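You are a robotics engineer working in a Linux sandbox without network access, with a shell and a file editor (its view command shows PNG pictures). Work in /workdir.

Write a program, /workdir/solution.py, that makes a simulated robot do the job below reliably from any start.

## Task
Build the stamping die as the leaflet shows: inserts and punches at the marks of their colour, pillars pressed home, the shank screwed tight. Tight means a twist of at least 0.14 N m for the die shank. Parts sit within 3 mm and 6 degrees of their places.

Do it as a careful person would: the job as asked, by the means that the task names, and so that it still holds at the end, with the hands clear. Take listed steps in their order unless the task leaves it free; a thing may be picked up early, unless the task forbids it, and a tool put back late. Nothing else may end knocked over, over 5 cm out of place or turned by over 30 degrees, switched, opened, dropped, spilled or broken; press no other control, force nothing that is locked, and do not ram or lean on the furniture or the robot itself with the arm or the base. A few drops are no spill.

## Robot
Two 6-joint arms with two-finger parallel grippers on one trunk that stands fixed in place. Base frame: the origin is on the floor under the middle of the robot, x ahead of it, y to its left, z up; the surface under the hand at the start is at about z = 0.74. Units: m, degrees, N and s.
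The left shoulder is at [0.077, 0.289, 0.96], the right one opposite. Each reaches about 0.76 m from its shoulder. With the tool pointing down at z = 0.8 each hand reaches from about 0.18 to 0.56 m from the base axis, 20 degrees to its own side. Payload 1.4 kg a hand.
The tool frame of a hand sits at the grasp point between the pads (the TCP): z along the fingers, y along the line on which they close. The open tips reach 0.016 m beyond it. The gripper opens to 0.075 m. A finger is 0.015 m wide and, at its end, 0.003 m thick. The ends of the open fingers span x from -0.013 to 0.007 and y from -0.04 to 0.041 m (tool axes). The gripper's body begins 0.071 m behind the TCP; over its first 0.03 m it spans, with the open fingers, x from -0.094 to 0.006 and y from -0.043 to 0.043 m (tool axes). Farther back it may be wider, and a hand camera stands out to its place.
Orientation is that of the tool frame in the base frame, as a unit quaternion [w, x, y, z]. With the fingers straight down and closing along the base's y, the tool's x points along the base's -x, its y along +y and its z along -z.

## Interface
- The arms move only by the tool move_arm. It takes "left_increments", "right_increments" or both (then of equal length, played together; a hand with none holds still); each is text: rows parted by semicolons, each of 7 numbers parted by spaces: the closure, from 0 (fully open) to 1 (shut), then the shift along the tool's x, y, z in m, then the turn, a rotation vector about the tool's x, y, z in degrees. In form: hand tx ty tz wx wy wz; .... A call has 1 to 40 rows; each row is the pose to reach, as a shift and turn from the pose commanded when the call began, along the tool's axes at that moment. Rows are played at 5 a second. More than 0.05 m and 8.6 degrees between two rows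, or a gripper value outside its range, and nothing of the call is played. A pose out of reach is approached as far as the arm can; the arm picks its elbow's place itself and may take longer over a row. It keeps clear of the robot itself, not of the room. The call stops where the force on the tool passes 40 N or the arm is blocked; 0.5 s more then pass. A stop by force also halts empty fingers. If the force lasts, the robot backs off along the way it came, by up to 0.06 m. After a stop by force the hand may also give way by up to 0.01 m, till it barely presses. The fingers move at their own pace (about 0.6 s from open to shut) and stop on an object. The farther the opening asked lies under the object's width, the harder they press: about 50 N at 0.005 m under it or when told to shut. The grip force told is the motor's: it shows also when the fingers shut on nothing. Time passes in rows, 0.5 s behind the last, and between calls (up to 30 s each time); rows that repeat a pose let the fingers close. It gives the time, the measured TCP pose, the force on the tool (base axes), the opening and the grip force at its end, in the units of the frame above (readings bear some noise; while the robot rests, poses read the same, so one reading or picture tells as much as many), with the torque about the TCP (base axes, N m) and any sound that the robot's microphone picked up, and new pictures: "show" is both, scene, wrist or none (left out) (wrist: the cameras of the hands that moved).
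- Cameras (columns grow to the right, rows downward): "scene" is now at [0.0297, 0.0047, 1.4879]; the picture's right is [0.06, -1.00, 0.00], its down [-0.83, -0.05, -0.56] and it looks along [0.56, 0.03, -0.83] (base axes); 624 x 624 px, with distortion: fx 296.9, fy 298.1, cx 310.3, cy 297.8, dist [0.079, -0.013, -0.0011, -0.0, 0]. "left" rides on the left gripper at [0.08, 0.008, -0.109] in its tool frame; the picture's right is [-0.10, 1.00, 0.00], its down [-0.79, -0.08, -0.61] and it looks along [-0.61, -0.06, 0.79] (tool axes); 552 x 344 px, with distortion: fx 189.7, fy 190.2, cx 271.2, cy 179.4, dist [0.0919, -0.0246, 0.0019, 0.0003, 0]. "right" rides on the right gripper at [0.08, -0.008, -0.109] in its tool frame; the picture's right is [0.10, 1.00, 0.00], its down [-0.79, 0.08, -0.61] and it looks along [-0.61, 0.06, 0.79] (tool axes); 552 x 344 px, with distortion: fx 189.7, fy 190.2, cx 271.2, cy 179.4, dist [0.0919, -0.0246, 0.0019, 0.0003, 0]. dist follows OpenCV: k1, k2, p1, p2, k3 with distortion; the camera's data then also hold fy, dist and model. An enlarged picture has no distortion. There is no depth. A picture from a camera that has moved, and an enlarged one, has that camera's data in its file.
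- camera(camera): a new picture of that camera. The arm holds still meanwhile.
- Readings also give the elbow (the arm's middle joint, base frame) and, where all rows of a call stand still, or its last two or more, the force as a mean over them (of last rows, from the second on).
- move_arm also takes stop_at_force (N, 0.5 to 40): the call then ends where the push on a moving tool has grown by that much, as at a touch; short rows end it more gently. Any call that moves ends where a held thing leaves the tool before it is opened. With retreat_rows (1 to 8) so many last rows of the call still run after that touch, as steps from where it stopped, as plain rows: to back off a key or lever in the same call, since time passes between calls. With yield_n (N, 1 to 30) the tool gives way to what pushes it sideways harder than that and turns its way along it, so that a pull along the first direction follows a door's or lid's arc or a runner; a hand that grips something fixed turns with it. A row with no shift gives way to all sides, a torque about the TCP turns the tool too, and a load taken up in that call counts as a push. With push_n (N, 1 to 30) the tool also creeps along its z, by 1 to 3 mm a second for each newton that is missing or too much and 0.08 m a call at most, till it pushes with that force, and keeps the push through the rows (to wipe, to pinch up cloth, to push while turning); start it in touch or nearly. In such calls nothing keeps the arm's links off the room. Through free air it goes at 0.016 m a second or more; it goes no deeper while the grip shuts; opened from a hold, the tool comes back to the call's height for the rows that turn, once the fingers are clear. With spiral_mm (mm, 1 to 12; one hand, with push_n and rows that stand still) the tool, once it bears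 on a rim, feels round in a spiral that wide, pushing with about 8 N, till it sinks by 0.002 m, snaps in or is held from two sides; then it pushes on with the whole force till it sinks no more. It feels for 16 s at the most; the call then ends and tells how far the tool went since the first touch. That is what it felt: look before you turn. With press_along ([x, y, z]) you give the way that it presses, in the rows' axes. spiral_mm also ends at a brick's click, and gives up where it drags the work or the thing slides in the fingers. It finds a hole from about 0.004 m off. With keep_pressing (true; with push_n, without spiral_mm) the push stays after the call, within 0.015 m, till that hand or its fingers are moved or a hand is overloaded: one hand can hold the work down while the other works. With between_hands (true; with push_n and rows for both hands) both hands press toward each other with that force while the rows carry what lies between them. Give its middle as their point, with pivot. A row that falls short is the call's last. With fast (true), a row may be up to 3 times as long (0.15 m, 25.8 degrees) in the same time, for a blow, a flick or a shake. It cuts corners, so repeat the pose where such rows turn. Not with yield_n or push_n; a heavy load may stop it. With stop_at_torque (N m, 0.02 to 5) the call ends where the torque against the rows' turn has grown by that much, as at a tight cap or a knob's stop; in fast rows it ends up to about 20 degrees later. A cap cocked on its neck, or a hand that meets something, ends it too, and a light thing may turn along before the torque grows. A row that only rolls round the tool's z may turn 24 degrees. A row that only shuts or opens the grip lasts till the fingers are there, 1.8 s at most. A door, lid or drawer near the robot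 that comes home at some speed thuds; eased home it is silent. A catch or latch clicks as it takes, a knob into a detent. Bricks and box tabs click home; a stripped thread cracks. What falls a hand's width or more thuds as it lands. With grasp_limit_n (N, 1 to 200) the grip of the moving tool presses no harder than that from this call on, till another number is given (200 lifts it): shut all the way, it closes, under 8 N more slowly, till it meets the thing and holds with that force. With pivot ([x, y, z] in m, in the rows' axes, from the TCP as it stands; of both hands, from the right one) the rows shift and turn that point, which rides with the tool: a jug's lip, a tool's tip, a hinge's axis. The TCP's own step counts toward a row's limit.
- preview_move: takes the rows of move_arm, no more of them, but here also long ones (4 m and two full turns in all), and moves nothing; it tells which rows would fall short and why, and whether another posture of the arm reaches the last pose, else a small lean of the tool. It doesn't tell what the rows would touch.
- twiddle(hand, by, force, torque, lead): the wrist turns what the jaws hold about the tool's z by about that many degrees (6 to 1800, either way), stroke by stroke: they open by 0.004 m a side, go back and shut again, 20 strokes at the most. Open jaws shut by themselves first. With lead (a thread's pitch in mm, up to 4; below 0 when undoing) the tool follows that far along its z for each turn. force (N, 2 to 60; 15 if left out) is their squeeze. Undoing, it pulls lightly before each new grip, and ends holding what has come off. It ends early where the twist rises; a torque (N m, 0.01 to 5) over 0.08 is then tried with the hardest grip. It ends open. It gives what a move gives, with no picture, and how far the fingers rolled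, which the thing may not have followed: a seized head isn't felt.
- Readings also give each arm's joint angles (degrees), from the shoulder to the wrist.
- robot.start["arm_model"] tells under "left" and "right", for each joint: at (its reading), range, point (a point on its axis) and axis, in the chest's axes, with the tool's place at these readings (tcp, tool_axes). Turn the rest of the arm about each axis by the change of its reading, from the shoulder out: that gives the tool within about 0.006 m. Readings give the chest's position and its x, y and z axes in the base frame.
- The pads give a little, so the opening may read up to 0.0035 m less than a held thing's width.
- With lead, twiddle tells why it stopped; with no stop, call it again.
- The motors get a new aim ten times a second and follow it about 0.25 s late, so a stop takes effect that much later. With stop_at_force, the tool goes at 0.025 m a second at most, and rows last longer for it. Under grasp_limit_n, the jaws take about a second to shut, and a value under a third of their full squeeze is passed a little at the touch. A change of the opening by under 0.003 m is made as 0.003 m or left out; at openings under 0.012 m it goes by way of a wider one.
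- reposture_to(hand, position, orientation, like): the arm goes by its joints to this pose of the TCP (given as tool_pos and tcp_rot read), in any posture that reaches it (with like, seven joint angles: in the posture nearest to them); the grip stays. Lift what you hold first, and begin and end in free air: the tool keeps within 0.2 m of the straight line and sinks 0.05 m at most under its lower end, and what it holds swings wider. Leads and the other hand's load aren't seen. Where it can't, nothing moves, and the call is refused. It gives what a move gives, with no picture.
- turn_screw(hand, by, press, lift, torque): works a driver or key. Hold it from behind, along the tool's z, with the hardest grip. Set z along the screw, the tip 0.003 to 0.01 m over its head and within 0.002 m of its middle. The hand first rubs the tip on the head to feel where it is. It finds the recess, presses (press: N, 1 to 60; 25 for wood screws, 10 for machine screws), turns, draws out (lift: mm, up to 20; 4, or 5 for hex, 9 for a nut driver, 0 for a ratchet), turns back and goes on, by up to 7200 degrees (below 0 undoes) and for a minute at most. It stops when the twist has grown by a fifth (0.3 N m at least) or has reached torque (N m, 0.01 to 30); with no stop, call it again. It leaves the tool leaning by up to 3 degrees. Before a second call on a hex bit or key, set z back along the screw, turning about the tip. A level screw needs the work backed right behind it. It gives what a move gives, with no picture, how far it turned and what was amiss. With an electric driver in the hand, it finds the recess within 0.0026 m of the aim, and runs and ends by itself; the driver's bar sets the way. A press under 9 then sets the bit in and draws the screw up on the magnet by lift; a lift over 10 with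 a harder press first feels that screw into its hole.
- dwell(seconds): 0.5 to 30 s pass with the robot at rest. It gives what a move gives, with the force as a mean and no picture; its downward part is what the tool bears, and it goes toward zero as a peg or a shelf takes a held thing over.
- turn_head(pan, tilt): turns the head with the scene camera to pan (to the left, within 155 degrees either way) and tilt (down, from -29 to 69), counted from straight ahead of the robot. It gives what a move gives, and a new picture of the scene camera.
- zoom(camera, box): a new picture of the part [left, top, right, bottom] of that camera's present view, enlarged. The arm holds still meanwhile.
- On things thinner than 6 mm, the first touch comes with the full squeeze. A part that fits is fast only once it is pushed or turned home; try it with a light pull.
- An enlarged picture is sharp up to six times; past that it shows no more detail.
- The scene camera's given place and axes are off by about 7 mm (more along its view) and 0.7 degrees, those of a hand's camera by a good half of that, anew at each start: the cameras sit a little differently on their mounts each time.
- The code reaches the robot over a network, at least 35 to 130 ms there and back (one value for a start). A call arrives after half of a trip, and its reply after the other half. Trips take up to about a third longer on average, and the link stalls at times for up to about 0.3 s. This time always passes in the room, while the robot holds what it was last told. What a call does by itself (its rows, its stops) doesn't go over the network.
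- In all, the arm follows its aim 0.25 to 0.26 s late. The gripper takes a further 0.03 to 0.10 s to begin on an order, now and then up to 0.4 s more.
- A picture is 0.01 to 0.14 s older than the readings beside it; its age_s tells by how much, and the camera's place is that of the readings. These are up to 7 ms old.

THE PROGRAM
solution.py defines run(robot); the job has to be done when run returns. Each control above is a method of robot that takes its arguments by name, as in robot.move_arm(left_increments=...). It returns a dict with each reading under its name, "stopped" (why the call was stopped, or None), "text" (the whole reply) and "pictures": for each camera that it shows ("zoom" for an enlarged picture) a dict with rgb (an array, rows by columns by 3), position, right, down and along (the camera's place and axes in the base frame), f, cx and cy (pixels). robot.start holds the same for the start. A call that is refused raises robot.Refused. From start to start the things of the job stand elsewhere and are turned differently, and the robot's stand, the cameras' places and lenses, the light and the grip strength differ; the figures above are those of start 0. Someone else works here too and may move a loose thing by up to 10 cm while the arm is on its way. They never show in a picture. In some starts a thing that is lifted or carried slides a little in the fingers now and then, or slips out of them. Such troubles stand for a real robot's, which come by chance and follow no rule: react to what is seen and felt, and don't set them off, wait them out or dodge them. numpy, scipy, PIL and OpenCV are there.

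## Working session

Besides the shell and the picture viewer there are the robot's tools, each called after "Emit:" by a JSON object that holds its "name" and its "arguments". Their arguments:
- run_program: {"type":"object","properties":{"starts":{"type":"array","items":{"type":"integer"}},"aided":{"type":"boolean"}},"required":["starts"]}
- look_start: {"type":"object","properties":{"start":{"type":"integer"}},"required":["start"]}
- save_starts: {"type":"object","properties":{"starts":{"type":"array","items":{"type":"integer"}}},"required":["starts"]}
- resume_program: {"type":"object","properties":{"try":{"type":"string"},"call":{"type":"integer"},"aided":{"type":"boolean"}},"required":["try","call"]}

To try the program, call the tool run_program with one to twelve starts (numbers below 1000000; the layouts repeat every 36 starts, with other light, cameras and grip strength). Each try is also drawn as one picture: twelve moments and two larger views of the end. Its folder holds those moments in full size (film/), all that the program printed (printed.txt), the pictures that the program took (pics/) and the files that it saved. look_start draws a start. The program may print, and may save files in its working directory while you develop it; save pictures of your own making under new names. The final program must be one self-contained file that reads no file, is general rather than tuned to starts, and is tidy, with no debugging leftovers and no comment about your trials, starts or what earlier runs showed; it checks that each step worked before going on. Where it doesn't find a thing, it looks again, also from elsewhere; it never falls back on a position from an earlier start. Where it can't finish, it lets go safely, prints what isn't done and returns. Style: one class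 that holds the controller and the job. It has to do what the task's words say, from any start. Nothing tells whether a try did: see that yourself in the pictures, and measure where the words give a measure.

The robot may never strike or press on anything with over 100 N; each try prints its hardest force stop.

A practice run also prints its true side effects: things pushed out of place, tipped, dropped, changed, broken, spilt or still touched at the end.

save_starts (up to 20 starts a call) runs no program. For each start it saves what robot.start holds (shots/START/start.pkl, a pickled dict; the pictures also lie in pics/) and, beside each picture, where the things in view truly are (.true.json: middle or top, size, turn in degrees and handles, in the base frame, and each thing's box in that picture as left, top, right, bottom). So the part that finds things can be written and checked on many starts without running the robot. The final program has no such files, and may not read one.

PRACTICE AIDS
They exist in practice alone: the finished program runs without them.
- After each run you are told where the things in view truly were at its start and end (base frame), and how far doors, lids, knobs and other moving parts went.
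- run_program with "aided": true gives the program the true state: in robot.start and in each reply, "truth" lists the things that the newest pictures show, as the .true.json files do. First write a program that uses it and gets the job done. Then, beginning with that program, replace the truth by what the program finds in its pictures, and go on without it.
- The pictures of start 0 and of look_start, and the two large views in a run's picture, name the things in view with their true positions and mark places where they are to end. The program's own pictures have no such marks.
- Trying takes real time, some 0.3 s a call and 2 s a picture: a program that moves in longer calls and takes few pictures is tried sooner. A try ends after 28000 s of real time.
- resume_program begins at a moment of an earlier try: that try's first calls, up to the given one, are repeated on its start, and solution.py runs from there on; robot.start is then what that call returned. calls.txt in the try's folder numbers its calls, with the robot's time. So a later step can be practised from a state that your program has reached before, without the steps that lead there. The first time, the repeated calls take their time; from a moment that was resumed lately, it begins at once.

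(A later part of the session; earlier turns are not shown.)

```bash
cd /workdir; wc -l src/*.py; cat src/a_geometry.py src/b_shapes.py
```

```text
  120 src/a_geometry.py
  247 src/b_shapes.py
  237 src/c_vision.py
  359 src/d_robot.py
  268 src/e_look.py
  351 src/f_handle.py
  261 src/g_job.py
   63 src/h_run.py
 1906 total
"""Builds the stamping die shown on the leaflet. Lengths are in mm, angles in degrees, forces in N."""

import itertools
from types import SimpleNamespace as Record

import cv2
import numpy as np
from scipy.optimize import least_squares, linear_sum_assignment
from scipy.spatial import ConvexHull
from scipy.spatial.transform import Rotation

inv = np.linalg.inv
norm = np.linalg.norm
TABLE = 740.0
UP = np.array([0.0, 0.0, 1.0])


# ---------------------------------------------------------------- poses (4 x 4, or stacks of them)

def motion(vector):
    """The pose made of a shift and a rotation vector."""
    vector = np.asarray(vector, float)
    flat = vector.reshape(-1, 6)
    pose = np.tile(np.eye(4), (len(flat), 1, 1))
    pose[:, :3, :3] = Rotation.from_rotvec(np.radians(flat[:, 3:])).as_matrix()
    pose[:, :3, 3] = flat[:, :3]
    return pose.reshape(vector.shape[:-1] + (4, 4))


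def vector_of(pose):
    """The inverse of motion."""
    spin = Rotation.from_matrix(pose[..., :3, :3].reshape(-1, 3, 3)).as_rotvec()
    return np.concatenate([pose[..., :3, 3], np.degrees(spin).reshape(pose.shape[:-2] + (3,))], -1)


def at(x=0.0, y=0.0, z=0.0, roll=0.0, pitch=0.0, yaw=0.0):
    """A shift and a turn about one of the axes."""
    return motion(np.stack(np.broadcast_arrays(x, y, z, roll, pitch, yaw), -1))


def carry(pose, points):
    return np.asarray(points, float) @ np.swapaxes(pose[..., :3, :3], -1, -2) + pose[..., None, :3, 3]


def heading(pose):
    return np.degrees(np.arctan2(pose[1, 0], pose[0, 0]))


def unit(vectors):
    return vectors / np.maximum(norm(vectors, axis=-1, keepdims=True), 1e-9)


# ---------------------------------------------------------------- arm kinematics

SHOULDERS = {"left": np.array([60.0, 300.0, 960.0]), "right": np.array([60.0, -300.0, 960.0])}
JOINT_LOW = np.array([-140, -84, 24, -84, -80, -113])
JOINT_HIGH = np.array([140, 114, 170, 84, 80, 113])
JOINT_AXES = (2, 1, 1, 1, 0, 2)
LINKS = np.array([[0, 0, 0], [20, 0, 0], [0, 0, 264], [-60, 0, 245], [0, 0, 74], [0, 0, 0], [44, 0, 166.3]])


def frames(hand, joints):
    """The frames of the six joints and, last, of the tool."""
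    joints = np.asarray(joints, float)
    chain = [at(*SHOULDERS[hand])]
    for index, axis in enumerate(JOINT_AXES):
        step = np.zeros(joints.shape)
        step[..., :3], step[..., 3 + axis] = LINKS[index], joints[..., index]
        chain.append(chain[-1] @ motion(step))
    return chain[1:] + [chain[-1] @ at(*LINKS[-1])]


def forward(hand, joints):
    return frames(hand, joints)[-1]


def inverse(hand, pose):
    """Joint angles for tool poses, elbow up; NaN where the arm is too short."""
    across, along = pose[..., :3, 0], pose[..., :3, 2]
    wrist = pose[..., :3, 3] - pose[..., :3, :3] @ LINKS[-1] - SHOULDERS[hand]
    swing = np.arctan2(wrist[..., 1], wrist[..., 0])
    outward = np.stack([np.cos(swing), np.sin(swing), 0 * swing], -1)
    pitch = np.arctan2((along * outward).sum(-1), -along[..., 2])
    radius = np.hypot(wrist[..., 0], wrist[..., 1]) - LINKS[1, 0] - LINKS[4, 2] * np.sin(pitch)
    height = wrist[..., 2] + LINKS[4, 2] * np.cos(pitch)
    upper, fore, span = LINKS[2, 2], norm(LINKS[3]), np.hypot(radius, height)
    with np.errstate(invalid="ignore"):
        lift = np.arctan2(radius, height) - np.arccos((upper**2 + span**2 - fore**2) / (2 * upper * span))
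        elbow = np.arccos((span**2 - upper**2 - fore**2) / (2 * upper * fore)) - np.arctan2(*LINKS[3, ::2])
        lean = -np.arcsin((along * np.cross(UP, outward)).sum(-1))
    back = -outward * np.cos(pitch)[..., None] - UP * np.sin(pitch)[..., None]
    roll = np.arctan2((np.cross(back, across) * along).sum(-1), (back * across).sum(-1))
    return np.degrees(np.stack([swing, lift, elbow, np.pi - pitch - lift - elbow, lean, roll], -1))


def slack(joints):
    """The distance to the nearest joint limit; negative beyond it or out of reach."""
    return np.nan_to_num(np.minimum(joints - JOINT_LOW, JOINT_HIGH - joints).min(-1), nan=-99)


def jacobian(hand, joints):
    """Shift of the tool (mm) and its turn (rad) for each radian of each joint."""
    chain = frames(hand, joints)
    axes = np.stack([frame[..., :3, axis] for frame, axis in zip(chain, JOINT_AXES)], -2)
    arms = np.stack([chain[-1][..., :3, 3] - frame[..., :3, 3] for frame in chain[:-1]], -2)
    return np.concatenate([np.cross(axes, arms), axes], -1)


def pointing(yaw, tilt):
    """Fingers down, closing across the heading yaw, and leaning forward by tilt."""
    return at(yaw=yaw) @ at(pitch=180 - np.asarray(tilt, float))


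def backed(poses, heights):
    """Tool poses drawn up by heights: along the fingers if that leads away from the trunk, else straight."""
    way = poses[..., :3, 2] / poses[..., 2:3, 2]
    way = np.where((way[..., :1] > 0) & (poses[..., :1, 3] < 280), way, UP)
    return at(*np.moveaxis(way * np.asarray(heights, float)[..., None], -1, 0)) @ poses


# ---------------------------------------------------------------- shapes
# A shape has convex solids (to hide things and to collide with), edges (point, direction)
# and spots of known colour (point, normal, colour). Its origin is the middle of its underside.

COLOURS = ("table", "red", "yellow", "blue", "grey", "black", "bronze", "any")


def outline(length, width, radius, z=0.0, centre=(0, 0)):
    """The corners of a rounded rectangle; a circle where the radius is half the width."""
    arc = np.radians(np.linspace(0, 90, 9 if radius > 4.5 else 3))
    quarters = [np.c_[sx * (length / 2 - radius) + radius * np.cos(arc + k * np.pi / 2),
                      sy * (width / 2 - radius) + radius * np.sin(arc + k * np.pi / 2), 0 * arc]
                for k, (sx, sy) in enumerate([(1, 1), (-1, 1), (-1, -1), (1, -1)])]
    return np.vstack(quarters) + [*centre, z]


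def trace(corners, step):
    """Points and directions at even steps round a closed polygon."""
    sides = np.roll(corners, -1, 0) - corners
    ends = np.cumsum(norm(sides, axis=1))
    count = max(int(ends[-1] / step), 8)
    way = (np.arange(count) + 0.5) * ends[-1] / count
    side = np.searchsorted(ends, way)
    directions = unit(sides[side])
    return np.c_[corners[side] + sides[side] - directions * (ends[side] - way)[:, None], directions]


def solid(corners, crisp=True):
    """A convex body; its silhouette is a usable edge if it is crisp."""
    planes = np.unique(ConvexHull(corners).equations.round(3), axis=0)
    if len(planes) > 18:
        angles = np.arange(16) * np.pi / 8
        normals = np.vstack([np.c_[np.cos(angles), np.sin(angles), 0 * angles], UP, -UP])
        planes = np.c_[normals, -(corners @ normals.T).max(0)]
    return Record(solids=[Record(corners=corners, planes=planes, crisp=crisp)])


def rim(length, width, radius, z, centre=(0, 0)):
    return Record(edges=[trace(outline(length, width, radius, z, centre), 1.0 + length / 60)])


def spots(colour, length, width, radius, z, centre=(0, 0), facing=0):
    """A ring of spots on a level face, or on one that faces outward (1) or inward (-1)."""
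    ring = trace(outline(length, width, radius, z, centre), (length + width) / 12 + 1)
    normals = facing * np.cross(ring[:, 3:], UP) if facing else np.tile(UP, (len(ring), 1))
    return Record(spots=[np.c_[ring[:, :3], normals, np.full(len(ring), COLOURS.index(colour))]])


def join(*pieces, rest=np.eye(4)):
    """One shape of several; rest is where its upright frame is, if it lies."""
    return Record(rest=rest, **{key: [item for piece in pieces for item in getattr(piece, key, [])]
                                for key in ("solids", "edges", "spots")})


def block(length, width, radius, low, high, top=None, side=None, bevel=0.0, centre=(0, 0), crisp=True):
    """An upright prism with the colours of its top and sides; bare metal sides have none."""
    face = (length - 2 * bevel, width - 2 * bevel, max(radius - bevel, 0))
    corners = [outline(*face, high, centre)] + [outline(length, width, radius, z, centre) for z in (low, high - bevel)]
    inset = min(width / 10, 2.5)
    pieces = [solid(np.vstack(corners), crisp)]
    if top:
        pieces.append(spots(top, face[0] - 2 * inset, face[1] - 2 * inset, max(face[2] - inset, 0), high, centre))
    if side:
        pieces += [spots(side, length, width, radius, low + (high - low) * share, centre, 1) for share in (0.25, 0.75)]
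    return join(*pieces)


def patch(colour, length, width, z, centre):
    return join(rim(length, width, 0.8, z, centre), spots(colour, length * 0.7, width * 0.4, 0, z, centre))


def halo(length, width, radius, high, gap=3.0):
    """The table that shows round a thing: beyond its top and before its foot."""
    ring = (length + 2 * gap, width + 2 * gap, radius + gap)
    return join(spots("table", *ring, high, facing=-1), spots("table", *ring, 0, facing=1))


STATIONS = (-39, -13, 13, 39)
MARKS = ("red", "yellow", "blue", "grey")
MARK_ROW = -37.1
POSTS = (-66, 66)
SLOTS = (-22.1, 22.1)
RACK_PLACES = (-126, -84, -42, 0, 42, 84, 126)
FINGER = np.array([(15, -6.7, 2.7), (-12.2, -26.3, 7.5), (-40, -46, 19), (-68, -66, 25)])  # z, back edge, thickness


def plate(colour, thickness, mouth, openings, side=None):
    return join(block(166, 56, 4, 0, thickness, colour, side, crisp=bool(side)), rim(165.4, 55.4, 4, thickness),
                *[rim(mouth, mouth, mouth / 2, thickness, (x, 0)) for x in POSTS], *openings, halo(166, 56, 4, thickness))


def insert(colour):
    return join(block(21, 25, 1.2, 0, 17, crisp=False), block(21.3, 25.3, 1.2, 17, 25, side=colour, bevel=0.7),
                *[patch(colour, 19, 5.3, 25, (0, y)) for y in (-8.9, 8.9)], halo(21, 25, 1.2, 25))


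def punch(colour):
    return join(block(9, 13, 1, 6, 55, crisp=False), block(15.1, 19.1, 1, 55, 67, colour, colour, bevel=0.3),
                rim(14.6, 18.6, 1, 67))


def fingers(opening):
    """Both fingers in the tool's frame, each a thin tip, a thick root and a foot, with their outlines."""
    pieces = []
    for side in (-1, 1):
        def corner(level, back, outer):
            z, rear, thickness = FINGER[level]
            return [rear if back else 6, side * (opening / 2 + outer * thickness), z]

        for levels in ((0, 1), (1, 2, 3)):
            pieces.append(solid(np.array([corner(*key) for key in itertools.product(levels, (0, 1), (0, 1))]), False))
        pieces.append(block(94, 21, 0, -68, -48, centre=(-41, side * (opening / 2 + 10.5)), crisp=False))
        line = [corner(*key) for key in ((1, 1, 0), (0, 1, 0), (0, 0, 0), (0, 0, 1), (1, 0, 1), (2, 0, 1))]
        pieces.append(Record(edges=[trace(np.array(line + line[-2:0:-1]), 2.0)]))
    return join(*pieces)


def wedge(half_width, *profile):
    return solid(np.array([(x, y, z) for x, z in profile for y in (-half_width, half_width)], float))


def leaflet():
    """A board that leans back from its lower edge, with the prop behind it."""
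    board = at(pitch=-60)
    corners = np.vstack([carry(board, outline(305, 428, 0, 0, (152.5, 0))), outline(170, 428, 0, 0, (85, 0))])
    paper = carry(board, trace(outline(60, 420, 0, 0, (34, 0)), 20)[:, :3])
    table = [(-6, y, 0) for y in range(-200, 201, 20)] + [(x, y, 0) for x in range(0, 40, 5) for y in (-222, 222)]
    marks = [np.c_[points, np.tile([*UP, COLOURS.index(colour)], (len(points), 1))]
             for points, colour in ((paper, "grey"), (table, "table"))]
    return join(solid(corners), Record(spots=marks))


def skin(shape, step):
    """Points all over the surfaces of a shape's solids, about a step apart."""
    points = []
    for piece in shape.solids:
        for triangle in piece.corners[ConvexHull(piece.corners).simplices]:
            count = int(np.ptp(triangle, axis=0).max() / step) + 1
            shares = [(i, j, count - i - j) for i in range(count + 1) for j in range(count + 1 - i)]
            points.append(np.array(shares) / count @ triangle)
    points = np.vstack(points)
    return points[np.unique(np.round(points / (0.7 * step)), axis=0, return_index=True)[1]]


def moved(shape, pose):
    """The shape with all its points and directions taken to the pose."""
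    def carried(rows):
        return np.c_[carry(pose, rows[:, :3]), rows[:, 3:6] @ pose[:3, :3].T, rows[:, 6:]]

    return Record(edges=[carried(rows) for rows in shape.edges], spots=[carried(rows) for rows in shape.spots], solids=[
        Record(corners=carry(pose, piece.corners), planes=piece.planes @ inv(pose), crisp=piece.crisp) for piece in shape.solids])


def toppled(shape, turn, hold):
    """A shape of prisms that lies turned, with its origin under the point to hold."""
    pieces = [Record(edges=shape.edges, spots=[rows for rows in shape.spots if rows[0, 6]])]
    for piece in shape.solids:
        _, foot, head = np.split(piece.corners, 3)
        ribs = list(np.stack([foot, head], 1)[1::3]) if len(foot) == 12 else []
        pieces.append(Record(solids=[Record(corners=piece.corners, planes=piece.planes, crisp=not ribs)],
                             edges=[trace(line, 2.0 if len(line) == 2 else 1.3) for line in [foot, head] + ribs]))
    corners = carry(turn, np.vstack([piece.corners for piece in shape.solids]))
    rest = at(*-carry(turn, [hold])[0, :2], -corners[:, 2].min()) @ turn
    pieces = [moved(join(*pieces), rest)]
    for piece in pieces[0].solids:
        low, high = piece.corners.min(0), piece.corners.max(0)
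        pieces.append(spots("any", *(high - low)[:2] * [0.85, 0.3], 0, high[2] - 1, (low + high)[:2] / 2))
    corners = np.vstack([piece.corners for piece in pieces[0].solids])
    low, high = corners.min(0), corners.max(0)
    pieces.append(moved(join(halo(*(high - low)[:2], 0, high[2])), at(*(low + high)[:2] / 2)))
    return join(*pieces, rest=rest)


def clearance(points, bodies, enough=25.0):
    """The smallest gap between the points and the bodies, up to enough."""
    points = points.reshape(-1, 3)
    gap = enough
    for shape, pose in bodies:
        corners = carry(pose, np.vstack([piece.corners for piece in shape.solids]))
        near = points[points[:, 2] < corners[:, 2].max() + enough]
        near = carry(inv(pose), near[((near > corners.min(0) - enough) & (near < corners.max(0) + enough)).all(1)])
        for piece in shape.solids:
            gap = (near @ piece.planes[:, :3].T + piece.planes[:, 3]).max(1).min(initial=gap)
    return gap


PUNCH_SLOTS = [rim(11.3, 15.3, 1.2, 10, (x, 0)) for x in STATIONS]
SHAPES = {
    "shoe": join(block(196, 92, 4, 0, 24, "grey", crisp=False), rim(195.3, 91.2, 4, 24), halo(196, 92, 4, 24),
                 *[rim(23, 27.2, 2, 24, (x, 0)) for x in STATIONS],
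                 *[rim(102.2, 12.3, 2, 24, (0, y)) for y in SLOTS],
                 *[rim(15.8, 15.8, 7.9, 24, (x, 0)) for x in POSTS],
                 *[rim(15.8, 8.9, 0.8, 24, (x, MARK_ROW)) for x in STATIONS]),
    "rack": join(block(294, 30, 1.5, 4, 32, "grey", "grey", bevel=0.5), block(294, 46, 2, 0, 4), halo(294, 46, 2, 4)),
    "leaflet": leaflet(),
    "guide": join(block(100, 10, 0.5, 0, 28, "black", "black"), rim(99.6, 9.6, 0.5, 28), halo(100, 10, 0, 28)),
    "pillar": join(block(14, 14, 7, 0, 116, side="any", bevel=2), rim(10, 10, 5, 116)),
    "stripper": plate("grey", 10, 17, PUNCH_SLOTS),
    "holder": plate("black", 10, 23.5, PUNCH_SLOTS, "black"),
    "top plate": plate("blue", 14, 17, [rim(12.8, 12.8, 6.4, 14)], "blue"),
    "spring": join(block(25.5, 25.5, 12.75, 0, 32, "red", "red"), rim(15.2, 15.2, 7.6, 32), halo(26, 26, 13, 32)),
    "bush": join(block(28, 28, 14, 0, 3.5, "bronze"), block(21, 21, 10.5, 3.5, 22, "bronze", bevel=1.2),
                 rim(15.4, 15.4, 7.7, 22), rim(28, 28, 14, 3.5), halo(28, 28, 14, 3.5)),
    "shank": join(block(10, 10, 5, 0, 11, crisp=False), block(27.5, 27.5, 13.75, 11, 26, side="black"),
                  block(20, 20, 10, 26, 48, bevel=1.5), rim(17, 17, 8.5, 48)),
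    **{colour + " insert": insert(colour) for colour in MARKS},
    **{colour + " punch": punch(colour) for colour in MARKS},
}


def fall(kind, turn, hold, width, after=None, symmetry=360):
    """A way in which a part may lie after a fall, with the point and the width to hold it by.

    A quarter turn that takes its x axis down makes it the kind after; by default it then stands upright.
    """
    return Record(kind=kind, turn=turn, hold=hold, width=width, after=after or kind, symmetry=symmetry)


FALLS = {
    "guide on its side": fall("guide", at(roll=90), (0, 0, 14), 28, "guide on end", 180),
    "guide on end": fall("guide", at(yaw=180) @ at(pitch=90), (0, 0, 14), 10, symmetry=180),
    "lying spring": fall("spring", at(pitch=-90), (0, 0, 16), 26, symmetry=180),
    "lying bush": fall("bush", at(pitch=-101), (0, 0, 16), 21),
    "upturned bush": fall("bush", at(pitch=180), (0, 0, 5), 28, "lying bush", 15),
    "lying pillar": fall("pillar", at(pitch=-90), (0, 0, 96), 14),
    "lying shank": fall("shank", at(pitch=-99), (0, 0, 39), 20),
}
for mark in MARKS:
    FALLS |= {
        f"{mark} insert on its face": fall(f"{mark} insert", at(pitch=-90), (0, 0, 14), 25),
        f"{mark} insert on its side": fall(f"{mark} insert", at(pitch=-90) @ at(yaw=90), (0, 0, 14), 21),
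        f"upturned {mark} insert": fall(f"{mark} insert", at(pitch=180), (0, 0, 10), 25, f"{mark} insert on its face", 180),
        f"{mark} punch on its face": fall(f"{mark} punch", at(pitch=-86.5), (0, 0, 64), 19),
        f"{mark} punch on its side": fall(f"{mark} punch", at(pitch=-86.5) @ at(yaw=90), (0, 0, 64), 15),
    }
SHAPES |= {name: toppled(SHAPES[way.kind], way.turn, way.hold) for name, way in FALLS.items()}
PALM = join(block(100, 92, 10, -130, -69, centre=(-44, 0)), block(76, 76, 38, -205, -130, centre=(-44, 0)),
            wedge(22, (66, -96), (98, -109), (98, -122), (75, -145), (6, -140), (6, -112)))
PALM_SKIN = skin(PALM, 12)
CROSSBAR = block(244, 880, 5, 805, 852, centre=(42, 0)), at()
# The robot refuses poses in which this hull of the hand enters this hull of the trunk.
HULL = skin(join(solid(np.array([(x, side * y, z) for z, y, back in ((13, 38, -6), (-12, 42, -26), (-48, 58, -52))
                                 for x in (2, back) for side in (-1, 1)], float)),
                 block(86, 116, 1, -110, -48, centre=(-41, 0)), block(66, 66, 33, -205, -110, centre=(-44, 0)),
                 wedge(4, (70, -105), (90, -110), (71, -142), (20, -115))), 12)
TRUNK = join(wedge(445, (-80, 785), (165, 785), (171, 791), (171, 860), (165, 866), (-80, 866)),
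             *[block(160, 160, 80, 869, 1015, centre=shoulder[:2]) for shoulder in SHOULDERS.values()]), at()
```

```bash
cd /workdir; cat src/c_vision.py
```

```text
# ---------------------------------------------------------------- vision
# A view has a picture, the camera's pose and its pinhole figures. A body is (shape, pose).

def project(view, points):
    local = (points - view.pose[:3, 3]) @ view.pose[:3, :3]
    return view.centre + view.focal * local[..., :2] / np.maximum(local[..., 2:], 1.0)


def inside(view, pixels, border=0):
    return ((pixels >= border) & (pixels <= np.array(view.rgb.shape[1::-1]) - 1 - border)).all(-1)


def read_maps(maps, layers, pixels):
    columns, rows = np.moveaxis((pixels + 0.5).astype(np.int32), -1, 0)
    return maps[layers, rows.clip(0, maps.shape[1] - 1), columns.clip(0, maps.shape[2] - 1)]


def colour_maps(image):
    """How much each pixel looks like each of COLOURS, from 0 to 1."""
    hue, saturation, value = cv2.split(cv2.cvtColor(image, cv2.COLOR_RGB2HSV))

    def above(values, low, high):
        return np.clip((values - low) / (high - low), 0, 1)

    def tint(middle, width):
        return above(np.abs((hue - middle + 180) % 360 - 180), width + 8, width) * above(saturation, 0.28, 0.42)

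    green = image[..., 1][(tint(160, 22) > 0.5) & (value > 50)]
    level = np.median(green) if green.size > 0.05 * hue.size else 110.0
    lit = above(value / level, 0.42, 0.58)
    table = tint(160, 24) * above(value / level, 0.3, 0.45)
    return np.stack([table, tint(357, 14) * above(value, 25, 45), tint(50, 8) * above(value / level, 0.7, 1.0),
                     tint(214, 16) * lit, above(saturation, 0.36, 0.22) * lit, 1 - lit,
                     tint(45, 25) * above(value, 15, 30), 1 - table])


def edge_maps(image):
    """Edge strength for eight directions of the edge's normal."""
    dx, dy = (cv2.Sobel(image, cv2.CV_32F, *order, scale=1 / 8) for order in ((1, 0), (0, 1)))
    xx, xy, yy = (np.einsum("ijk,ijk->ij", a, b) for a, b in ((dx, dx), (dx, dy), (dy, dy)))
    turns = [(float(np.cos(angle)), float(np.sin(angle))) for angle in np.arange(8) * np.pi / 8]
    maps = [np.tanh(np.sqrt(np.abs(c * c * xx + 2 * c * s * xy + s * s * yy)) / 11) for c, s in turns]
    return [np.maximum(maps[k] - 0.7 * maps[k - 4], 0) for k in range(8)]


def hidden(points, eye, bodies, margin):
    """Which points lie behind one of the bodies, grown by the margin."""
    blocked = np.zeros(len(points), bool)
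    for shape, pose in bodies:
        local = carry(inv(pose), np.vstack([points, eye]))
        for piece in shape.solids:
            heights = local @ piece.planes[:, :3].T + piece.planes[:, 3] - margin
            start, rise = heights[:-1], heights[-1] - heights[:-1]
            crossing = -start / np.where(np.abs(rise) < 1e-9, 1e-9, rise)
            entry = np.where(rise <= -1e-9, crossing, 0).max(1, initial=0)
            blocked |= entry < np.where(rise > -1e-9, crossing, 1).min(1, initial=1)
    return blocked


def cover(view, bodies, grow=2):
    """The pixels that the bodies take up."""
    mask = np.zeros(view.rgb.shape[:2], np.uint8)
    for shape, pose in bodies:
        for piece in shape.solids:
            corners = carry(pose, piece.corners)
            depths = (corners - view.pose[:3, 3]) @ view.pose[:3, 2] - 20
            ahead, behind = corners[depths > 0], corners[depths <= 0]
            shares = depths[depths > 0][:, None] / (depths[depths > 0][:, None] - depths[depths <= 0])
            cuts = ahead[:, None] + shares[..., None] * (behind - ahead[:, None])
            if len(ahead):
                pixels = project(view, np.vstack([ahead, cuts.reshape(-1, 3)]))
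                cv2.fillConvexPoly(mask, cv2.convexHull(pixels.round().astype(np.int32)), 1)
    return cv2.dilate(mask, np.ones((2 * grow + 1,) * 2, np.uint8)) > 0


def visible_edges(view, bodies, others):
    """Points and directions of the bodies' rims and silhouettes that the view shows."""
    found = []
    for shape, pose in bodies:
        edges = list(shape.edges)
        for piece in shape.solids:
            if piece.crisp:
                pixels = project(view, carry(pose, piece.corners)).astype(np.float32)
                hull = piece.corners[cv2.convexHull(pixels, returnPoints=False)[:, 0]]
                edges.append(trace(hull, 1.0 + np.ptp(hull, axis=0).max() / 60))
        found += [np.c_[carry(pose, edge[:, :3]), edge[:, 3:] @ pose[:3, :3].T] for edge in edges]
    edges = np.vstack(found)
    edges = edges[inside(view, project(view, edges[:, :3]), 4)]
    eye = view.pose[:3, 3]
    return edges[~hidden(edges[:, :3], eye, bodies, -0.45) & ~hidden(edges[:, :3], eye, others, 0.8)]


def linearise(view, edges, pivot):
    """The edges' pixels and normals, and how the pixels follow a small motion about the pivot."""
    pixels = project(view, edges[:, :3])
    normals = unit(project(view, edges[:, :3] + 0.1 * edges[:, 3:]) - pixels)[:, ::-1] * [-1, 1]
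    moved = project(view, carry(pivot @ motion(0.01 * np.eye(6)) @ inv(pivot), edges[:, :3]))
    return pixels, normals, (moved - pixels) / 0.01


def nearest_edges(image, pixels, normals, width):
    """The offset along each normal to the most likely edge, and that edge's strength."""
    offsets = np.linspace(-2.5, 2.5, 41) * width
    along = normals[:, None, ::-1] * [-1, 1]

    def profile(shift):
        grid = pixels[:, None] + (offsets + shift)[:, None] * normals[:, None]
        return sum(cv2.remap(image, (grid + k * along).astype(np.float32), None, cv2.INTER_LINEAR,
                             borderMode=cv2.BORDER_REPLICATE) for k in (-1, 0, 1)) / 3

    slope = norm(profile(1) - profile(-1), axis=2) / 2
    before, middle, after = slope[:, :-2], slope[:, 1:-1], slope[:, 2:]
    peaks = np.tanh(middle / 10) * ((middle >= before) & (middle > after))
    best = np.arange(len(pixels)), (peaks * np.exp(-0.5 * (offsets[1:-1] / width) ** 2)).argmax(1)
    bend = np.maximum(2 * middle - before - after, 1e-6)[best]
    between = np.clip(0.5 * (after - before)[best] / bend, -0.5, 0.5)
    return offsets[1:-1][best[1]] + between * (offsets[1] - offsets[0]), peaks[best]


def align(view, bodies, others, pivot, spread):
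    """Moves the bodies as one, about the pivot and within the spread, onto the picture's edges.

    Gives that move, the share of their edges that the picture bears out, and the information gained.
    """
    spread = np.asarray(spread, float)
    best = Record(move=np.eye(4), support=0.0, merit=-np.inf, information=np.zeros((6, 6)))
    edges = visible_edges(view, bodies, others)
    if len(edges) < 12:
        return best
    scale = view.focal / np.median(norm(edges[:, :3] - view.pose[:3, 3], axis=1))
    pixels, normals, slopes = linearise(view, edges[::len(edges) // 250 + 1], pivot)
    layers = np.round(np.arctan2(normals[:, 1], normals[:, 0]) * 8 / np.pi).astype(int) % 8
    random = np.random.default_rng(0)
    stray = np.sqrt(np.mean(np.sum((spread[:, None] * (slopes * normals).sum(2)) ** 2, 0)))
    guesses = random.normal(size=(3000, 6))
    corner = np.maximum(pixels.min(0) - 5 * stray - 8, 0).astype(int)
    end = (pixels.max(0) + 5 * stray + 8).astype(int)
    for step in (0.4, 0.25, 0.15, 0.08):
        blur = max(0.4 * step * stray, 0.3 * scale, 1.0)
        maps = np.stack([cv2.GaussianBlur(layer[corner[1]:end[1], corner[0]:end[0]], (0, 0), blur) for layer in view.edges])
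        scores = read_maps(maps, layers, pixels - corner + np.tensordot(guesses * spread, slopes, 1)).mean(1)
        leaders = guesses[np.argsort(-scores * np.exp(-0.006 * (guesses**2).sum(1)))[:30]]
        guesses = np.vstack([leaders, np.repeat(leaders, 40, 0) + step * random.normal(size=(1200, 6))])
    noise = np.hypot(0.4, 0.15 * scale)
    for state in (guesses[0] * spread, np.zeros(6)):
        for count, width in enumerate(np.array([4, 3, 2.2, 1.6, 1.6, 1.6]) * noise):
            move = pivot @ motion(state) @ inv(pivot)
            if count in (0, 3):
                edges = visible_edges(view, [(shape, move @ pose) for shape, pose in bodies], others)
                rest = np.c_[carry(inv(move), edges[:, :3]), edges[:, 3:] @ move[:3, :3]]
            if len(rest) < 12:
                break
            edges = np.c_[carry(move, rest[:, :3]), rest[:, 3:] @ move[:3, :3].T]
            pixels, normals, slopes = linearise(view, edges, move @ pivot)
            slopes = (slopes * normals).sum(2).T
            offsets, strength = nearest_edges(view.smooth, pixels, normals, width)
            change = np.zeros(6)
            for _ in range(3):
                weights = strength / (1 + ((offsets - slopes @ change) / (0.6 * width)) ** 2) ** 2
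                weights *= min(1.0, 8 / np.sqrt(len(edges)) / 2.5) / noise**2
                information = slopes.T * weights @ slopes
                change = np.linalg.solve(information + np.diag(spread**-2),
                                         slopes.T @ (weights * offsets) - state / spread**2)
            state = vector_of(motion(state) @ motion(change))
        else:
            support = np.mean(strength * np.exp(-0.5 * ((offsets - slopes @ change) / (1.5 * noise)) ** 2))
            merit = support - 0.004 * np.sum((state / spread) ** 2)
            if merit > best.merit:
                best = Record(move=pivot @ motion(state) @ inv(pivot), support=support, merit=merit,
                              information=information)
    return best


def likeness(view, maps, shape, poses):
    """How well the colours in the picture suit the shape at each pose, from 0 to 1."""
    marks = np.vstack(shape.spots)
    points = carry(poses, marks[:, :3])
    normals = marks[:, 3:6] @ np.swapaxes(poses[..., :3, :3], -1, -2)
    facing = (normals * (view.pose[:3, 3] - points)).sum(-1) > 0
    pixels, colours = project(view, points), marks[:, 6].astype(int)
    values = np.where(inside(view, pixels), read_maps(maps, colours, pixels), 0.4)
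    groups = (colours[:, None] == np.unique(colours)).astype(float)
    shares = ((values * facing) @ groups + 0.25) / (facing @ groups + 0.5)
    return np.exp(np.log(shares).mean(-1))


def masked_maps(view, others):
    """Colour maps that say nothing either way where other things are."""
    maps = view.colours.copy()
    maps[:, cover(view, others)] = 0.4
    return maps


def match(view, maps, kind, pose, others, spread):
    """Aligns a kind of part with the view, starting from a pose, and rates it by its edges and colours."""
    fit = align(view, [(SHAPES[kind], pose)], others, pose, spread)
    fit.kind, fit.pose = kind, fit.move @ pose
    fit.merit = fit.support + likeness(view, maps, SHAPES[kind], fit.pose) * (fit.support > 0.28)
    return fit


def search(view, maps, shape, low, high, yaws):
    """Likely poses, best first, of a shape that stands on the table between two corners."""
    marks = np.vstack(shape.spots)
    own = marks[marks[:, 6] > 0]
    length, width = np.ptp(own[:, :2], axis=0)
    step = np.clip(min(length, width) / 4, 4.0, 14.0)
    places = np.stack(np.meshgrid(*[np.arange(a, b, step) for a, b in zip(low, high)]), -1).reshape(-1, 2)
    middle = project(view, np.c_[places, np.full(len(places), TABLE + own[:, 2].mean())])
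    scale = view.focal / norm(view.pose[:3, 3] - [*places.mean(0), TABLE])
    window = int(np.clip(width, 16, 90) * scale) + 1
    near = cv2.blur(np.float32(maps[np.bincount(own[:, 6].astype(int)).argmax()] > 0.5), (window, window))
    places = places[inside(view, middle) & (read_maps(near[None], 0, middle) > 0.12)]
    if not len(places):
        return []

    def rate(poses, layers=maps):
        return np.concatenate([likeness(view, layers, shape, poses[k:k + 500]) for k in range(0, len(poses), 500)])

    states = np.vstack([np.c_[places, np.full(len(places), yaw)] for yaw in yaws])
    poses = at(states[:, 0], states[:, 1], TABLE, yaw=states[:, 2])
    brush = np.ones((int((step + length / 16) * scale) | 1,) * 2, np.uint8)
    scores, seeds = rate(poses, np.stack([0.7 * cv2.dilate(layer, brush) + 0.3 * layer for layer in maps])), []
    while len(seeds) < 12 and scores.max() > 0:
        seeds.append(poses[scores.argmax()])
        scores[(np.abs(states - states[scores.argmax()]) < [2.5 * step, 2.5 * step, 38]).all(1)] = 0
    seeds, random = np.array(seeds), np.random.default_rng(0)
    spread = np.array([max(step, length / 6), max(step, width / 6), 0, 0, 0, 15])
    for share in (0.8, 0.6, 0.8, 0.4, 0.6, 0.3, 0.15, 0.06):
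        steps = share * spread * random.normal(size=(60, 6)) * (random.random((60, 6)) < 0.6)
        trials = seeds[:, None] @ motion(np.vstack([np.zeros(6), steps]))
        scores = rate(trials.reshape(-1, 4, 4)).reshape(len(seeds), -1)
        seeds = trials[np.arange(len(seeds)), scores.argmax(1)]
    order = np.argsort(-scores.max(1))
    return list(zip(scores.max(1)[order], seeds[order]))
```

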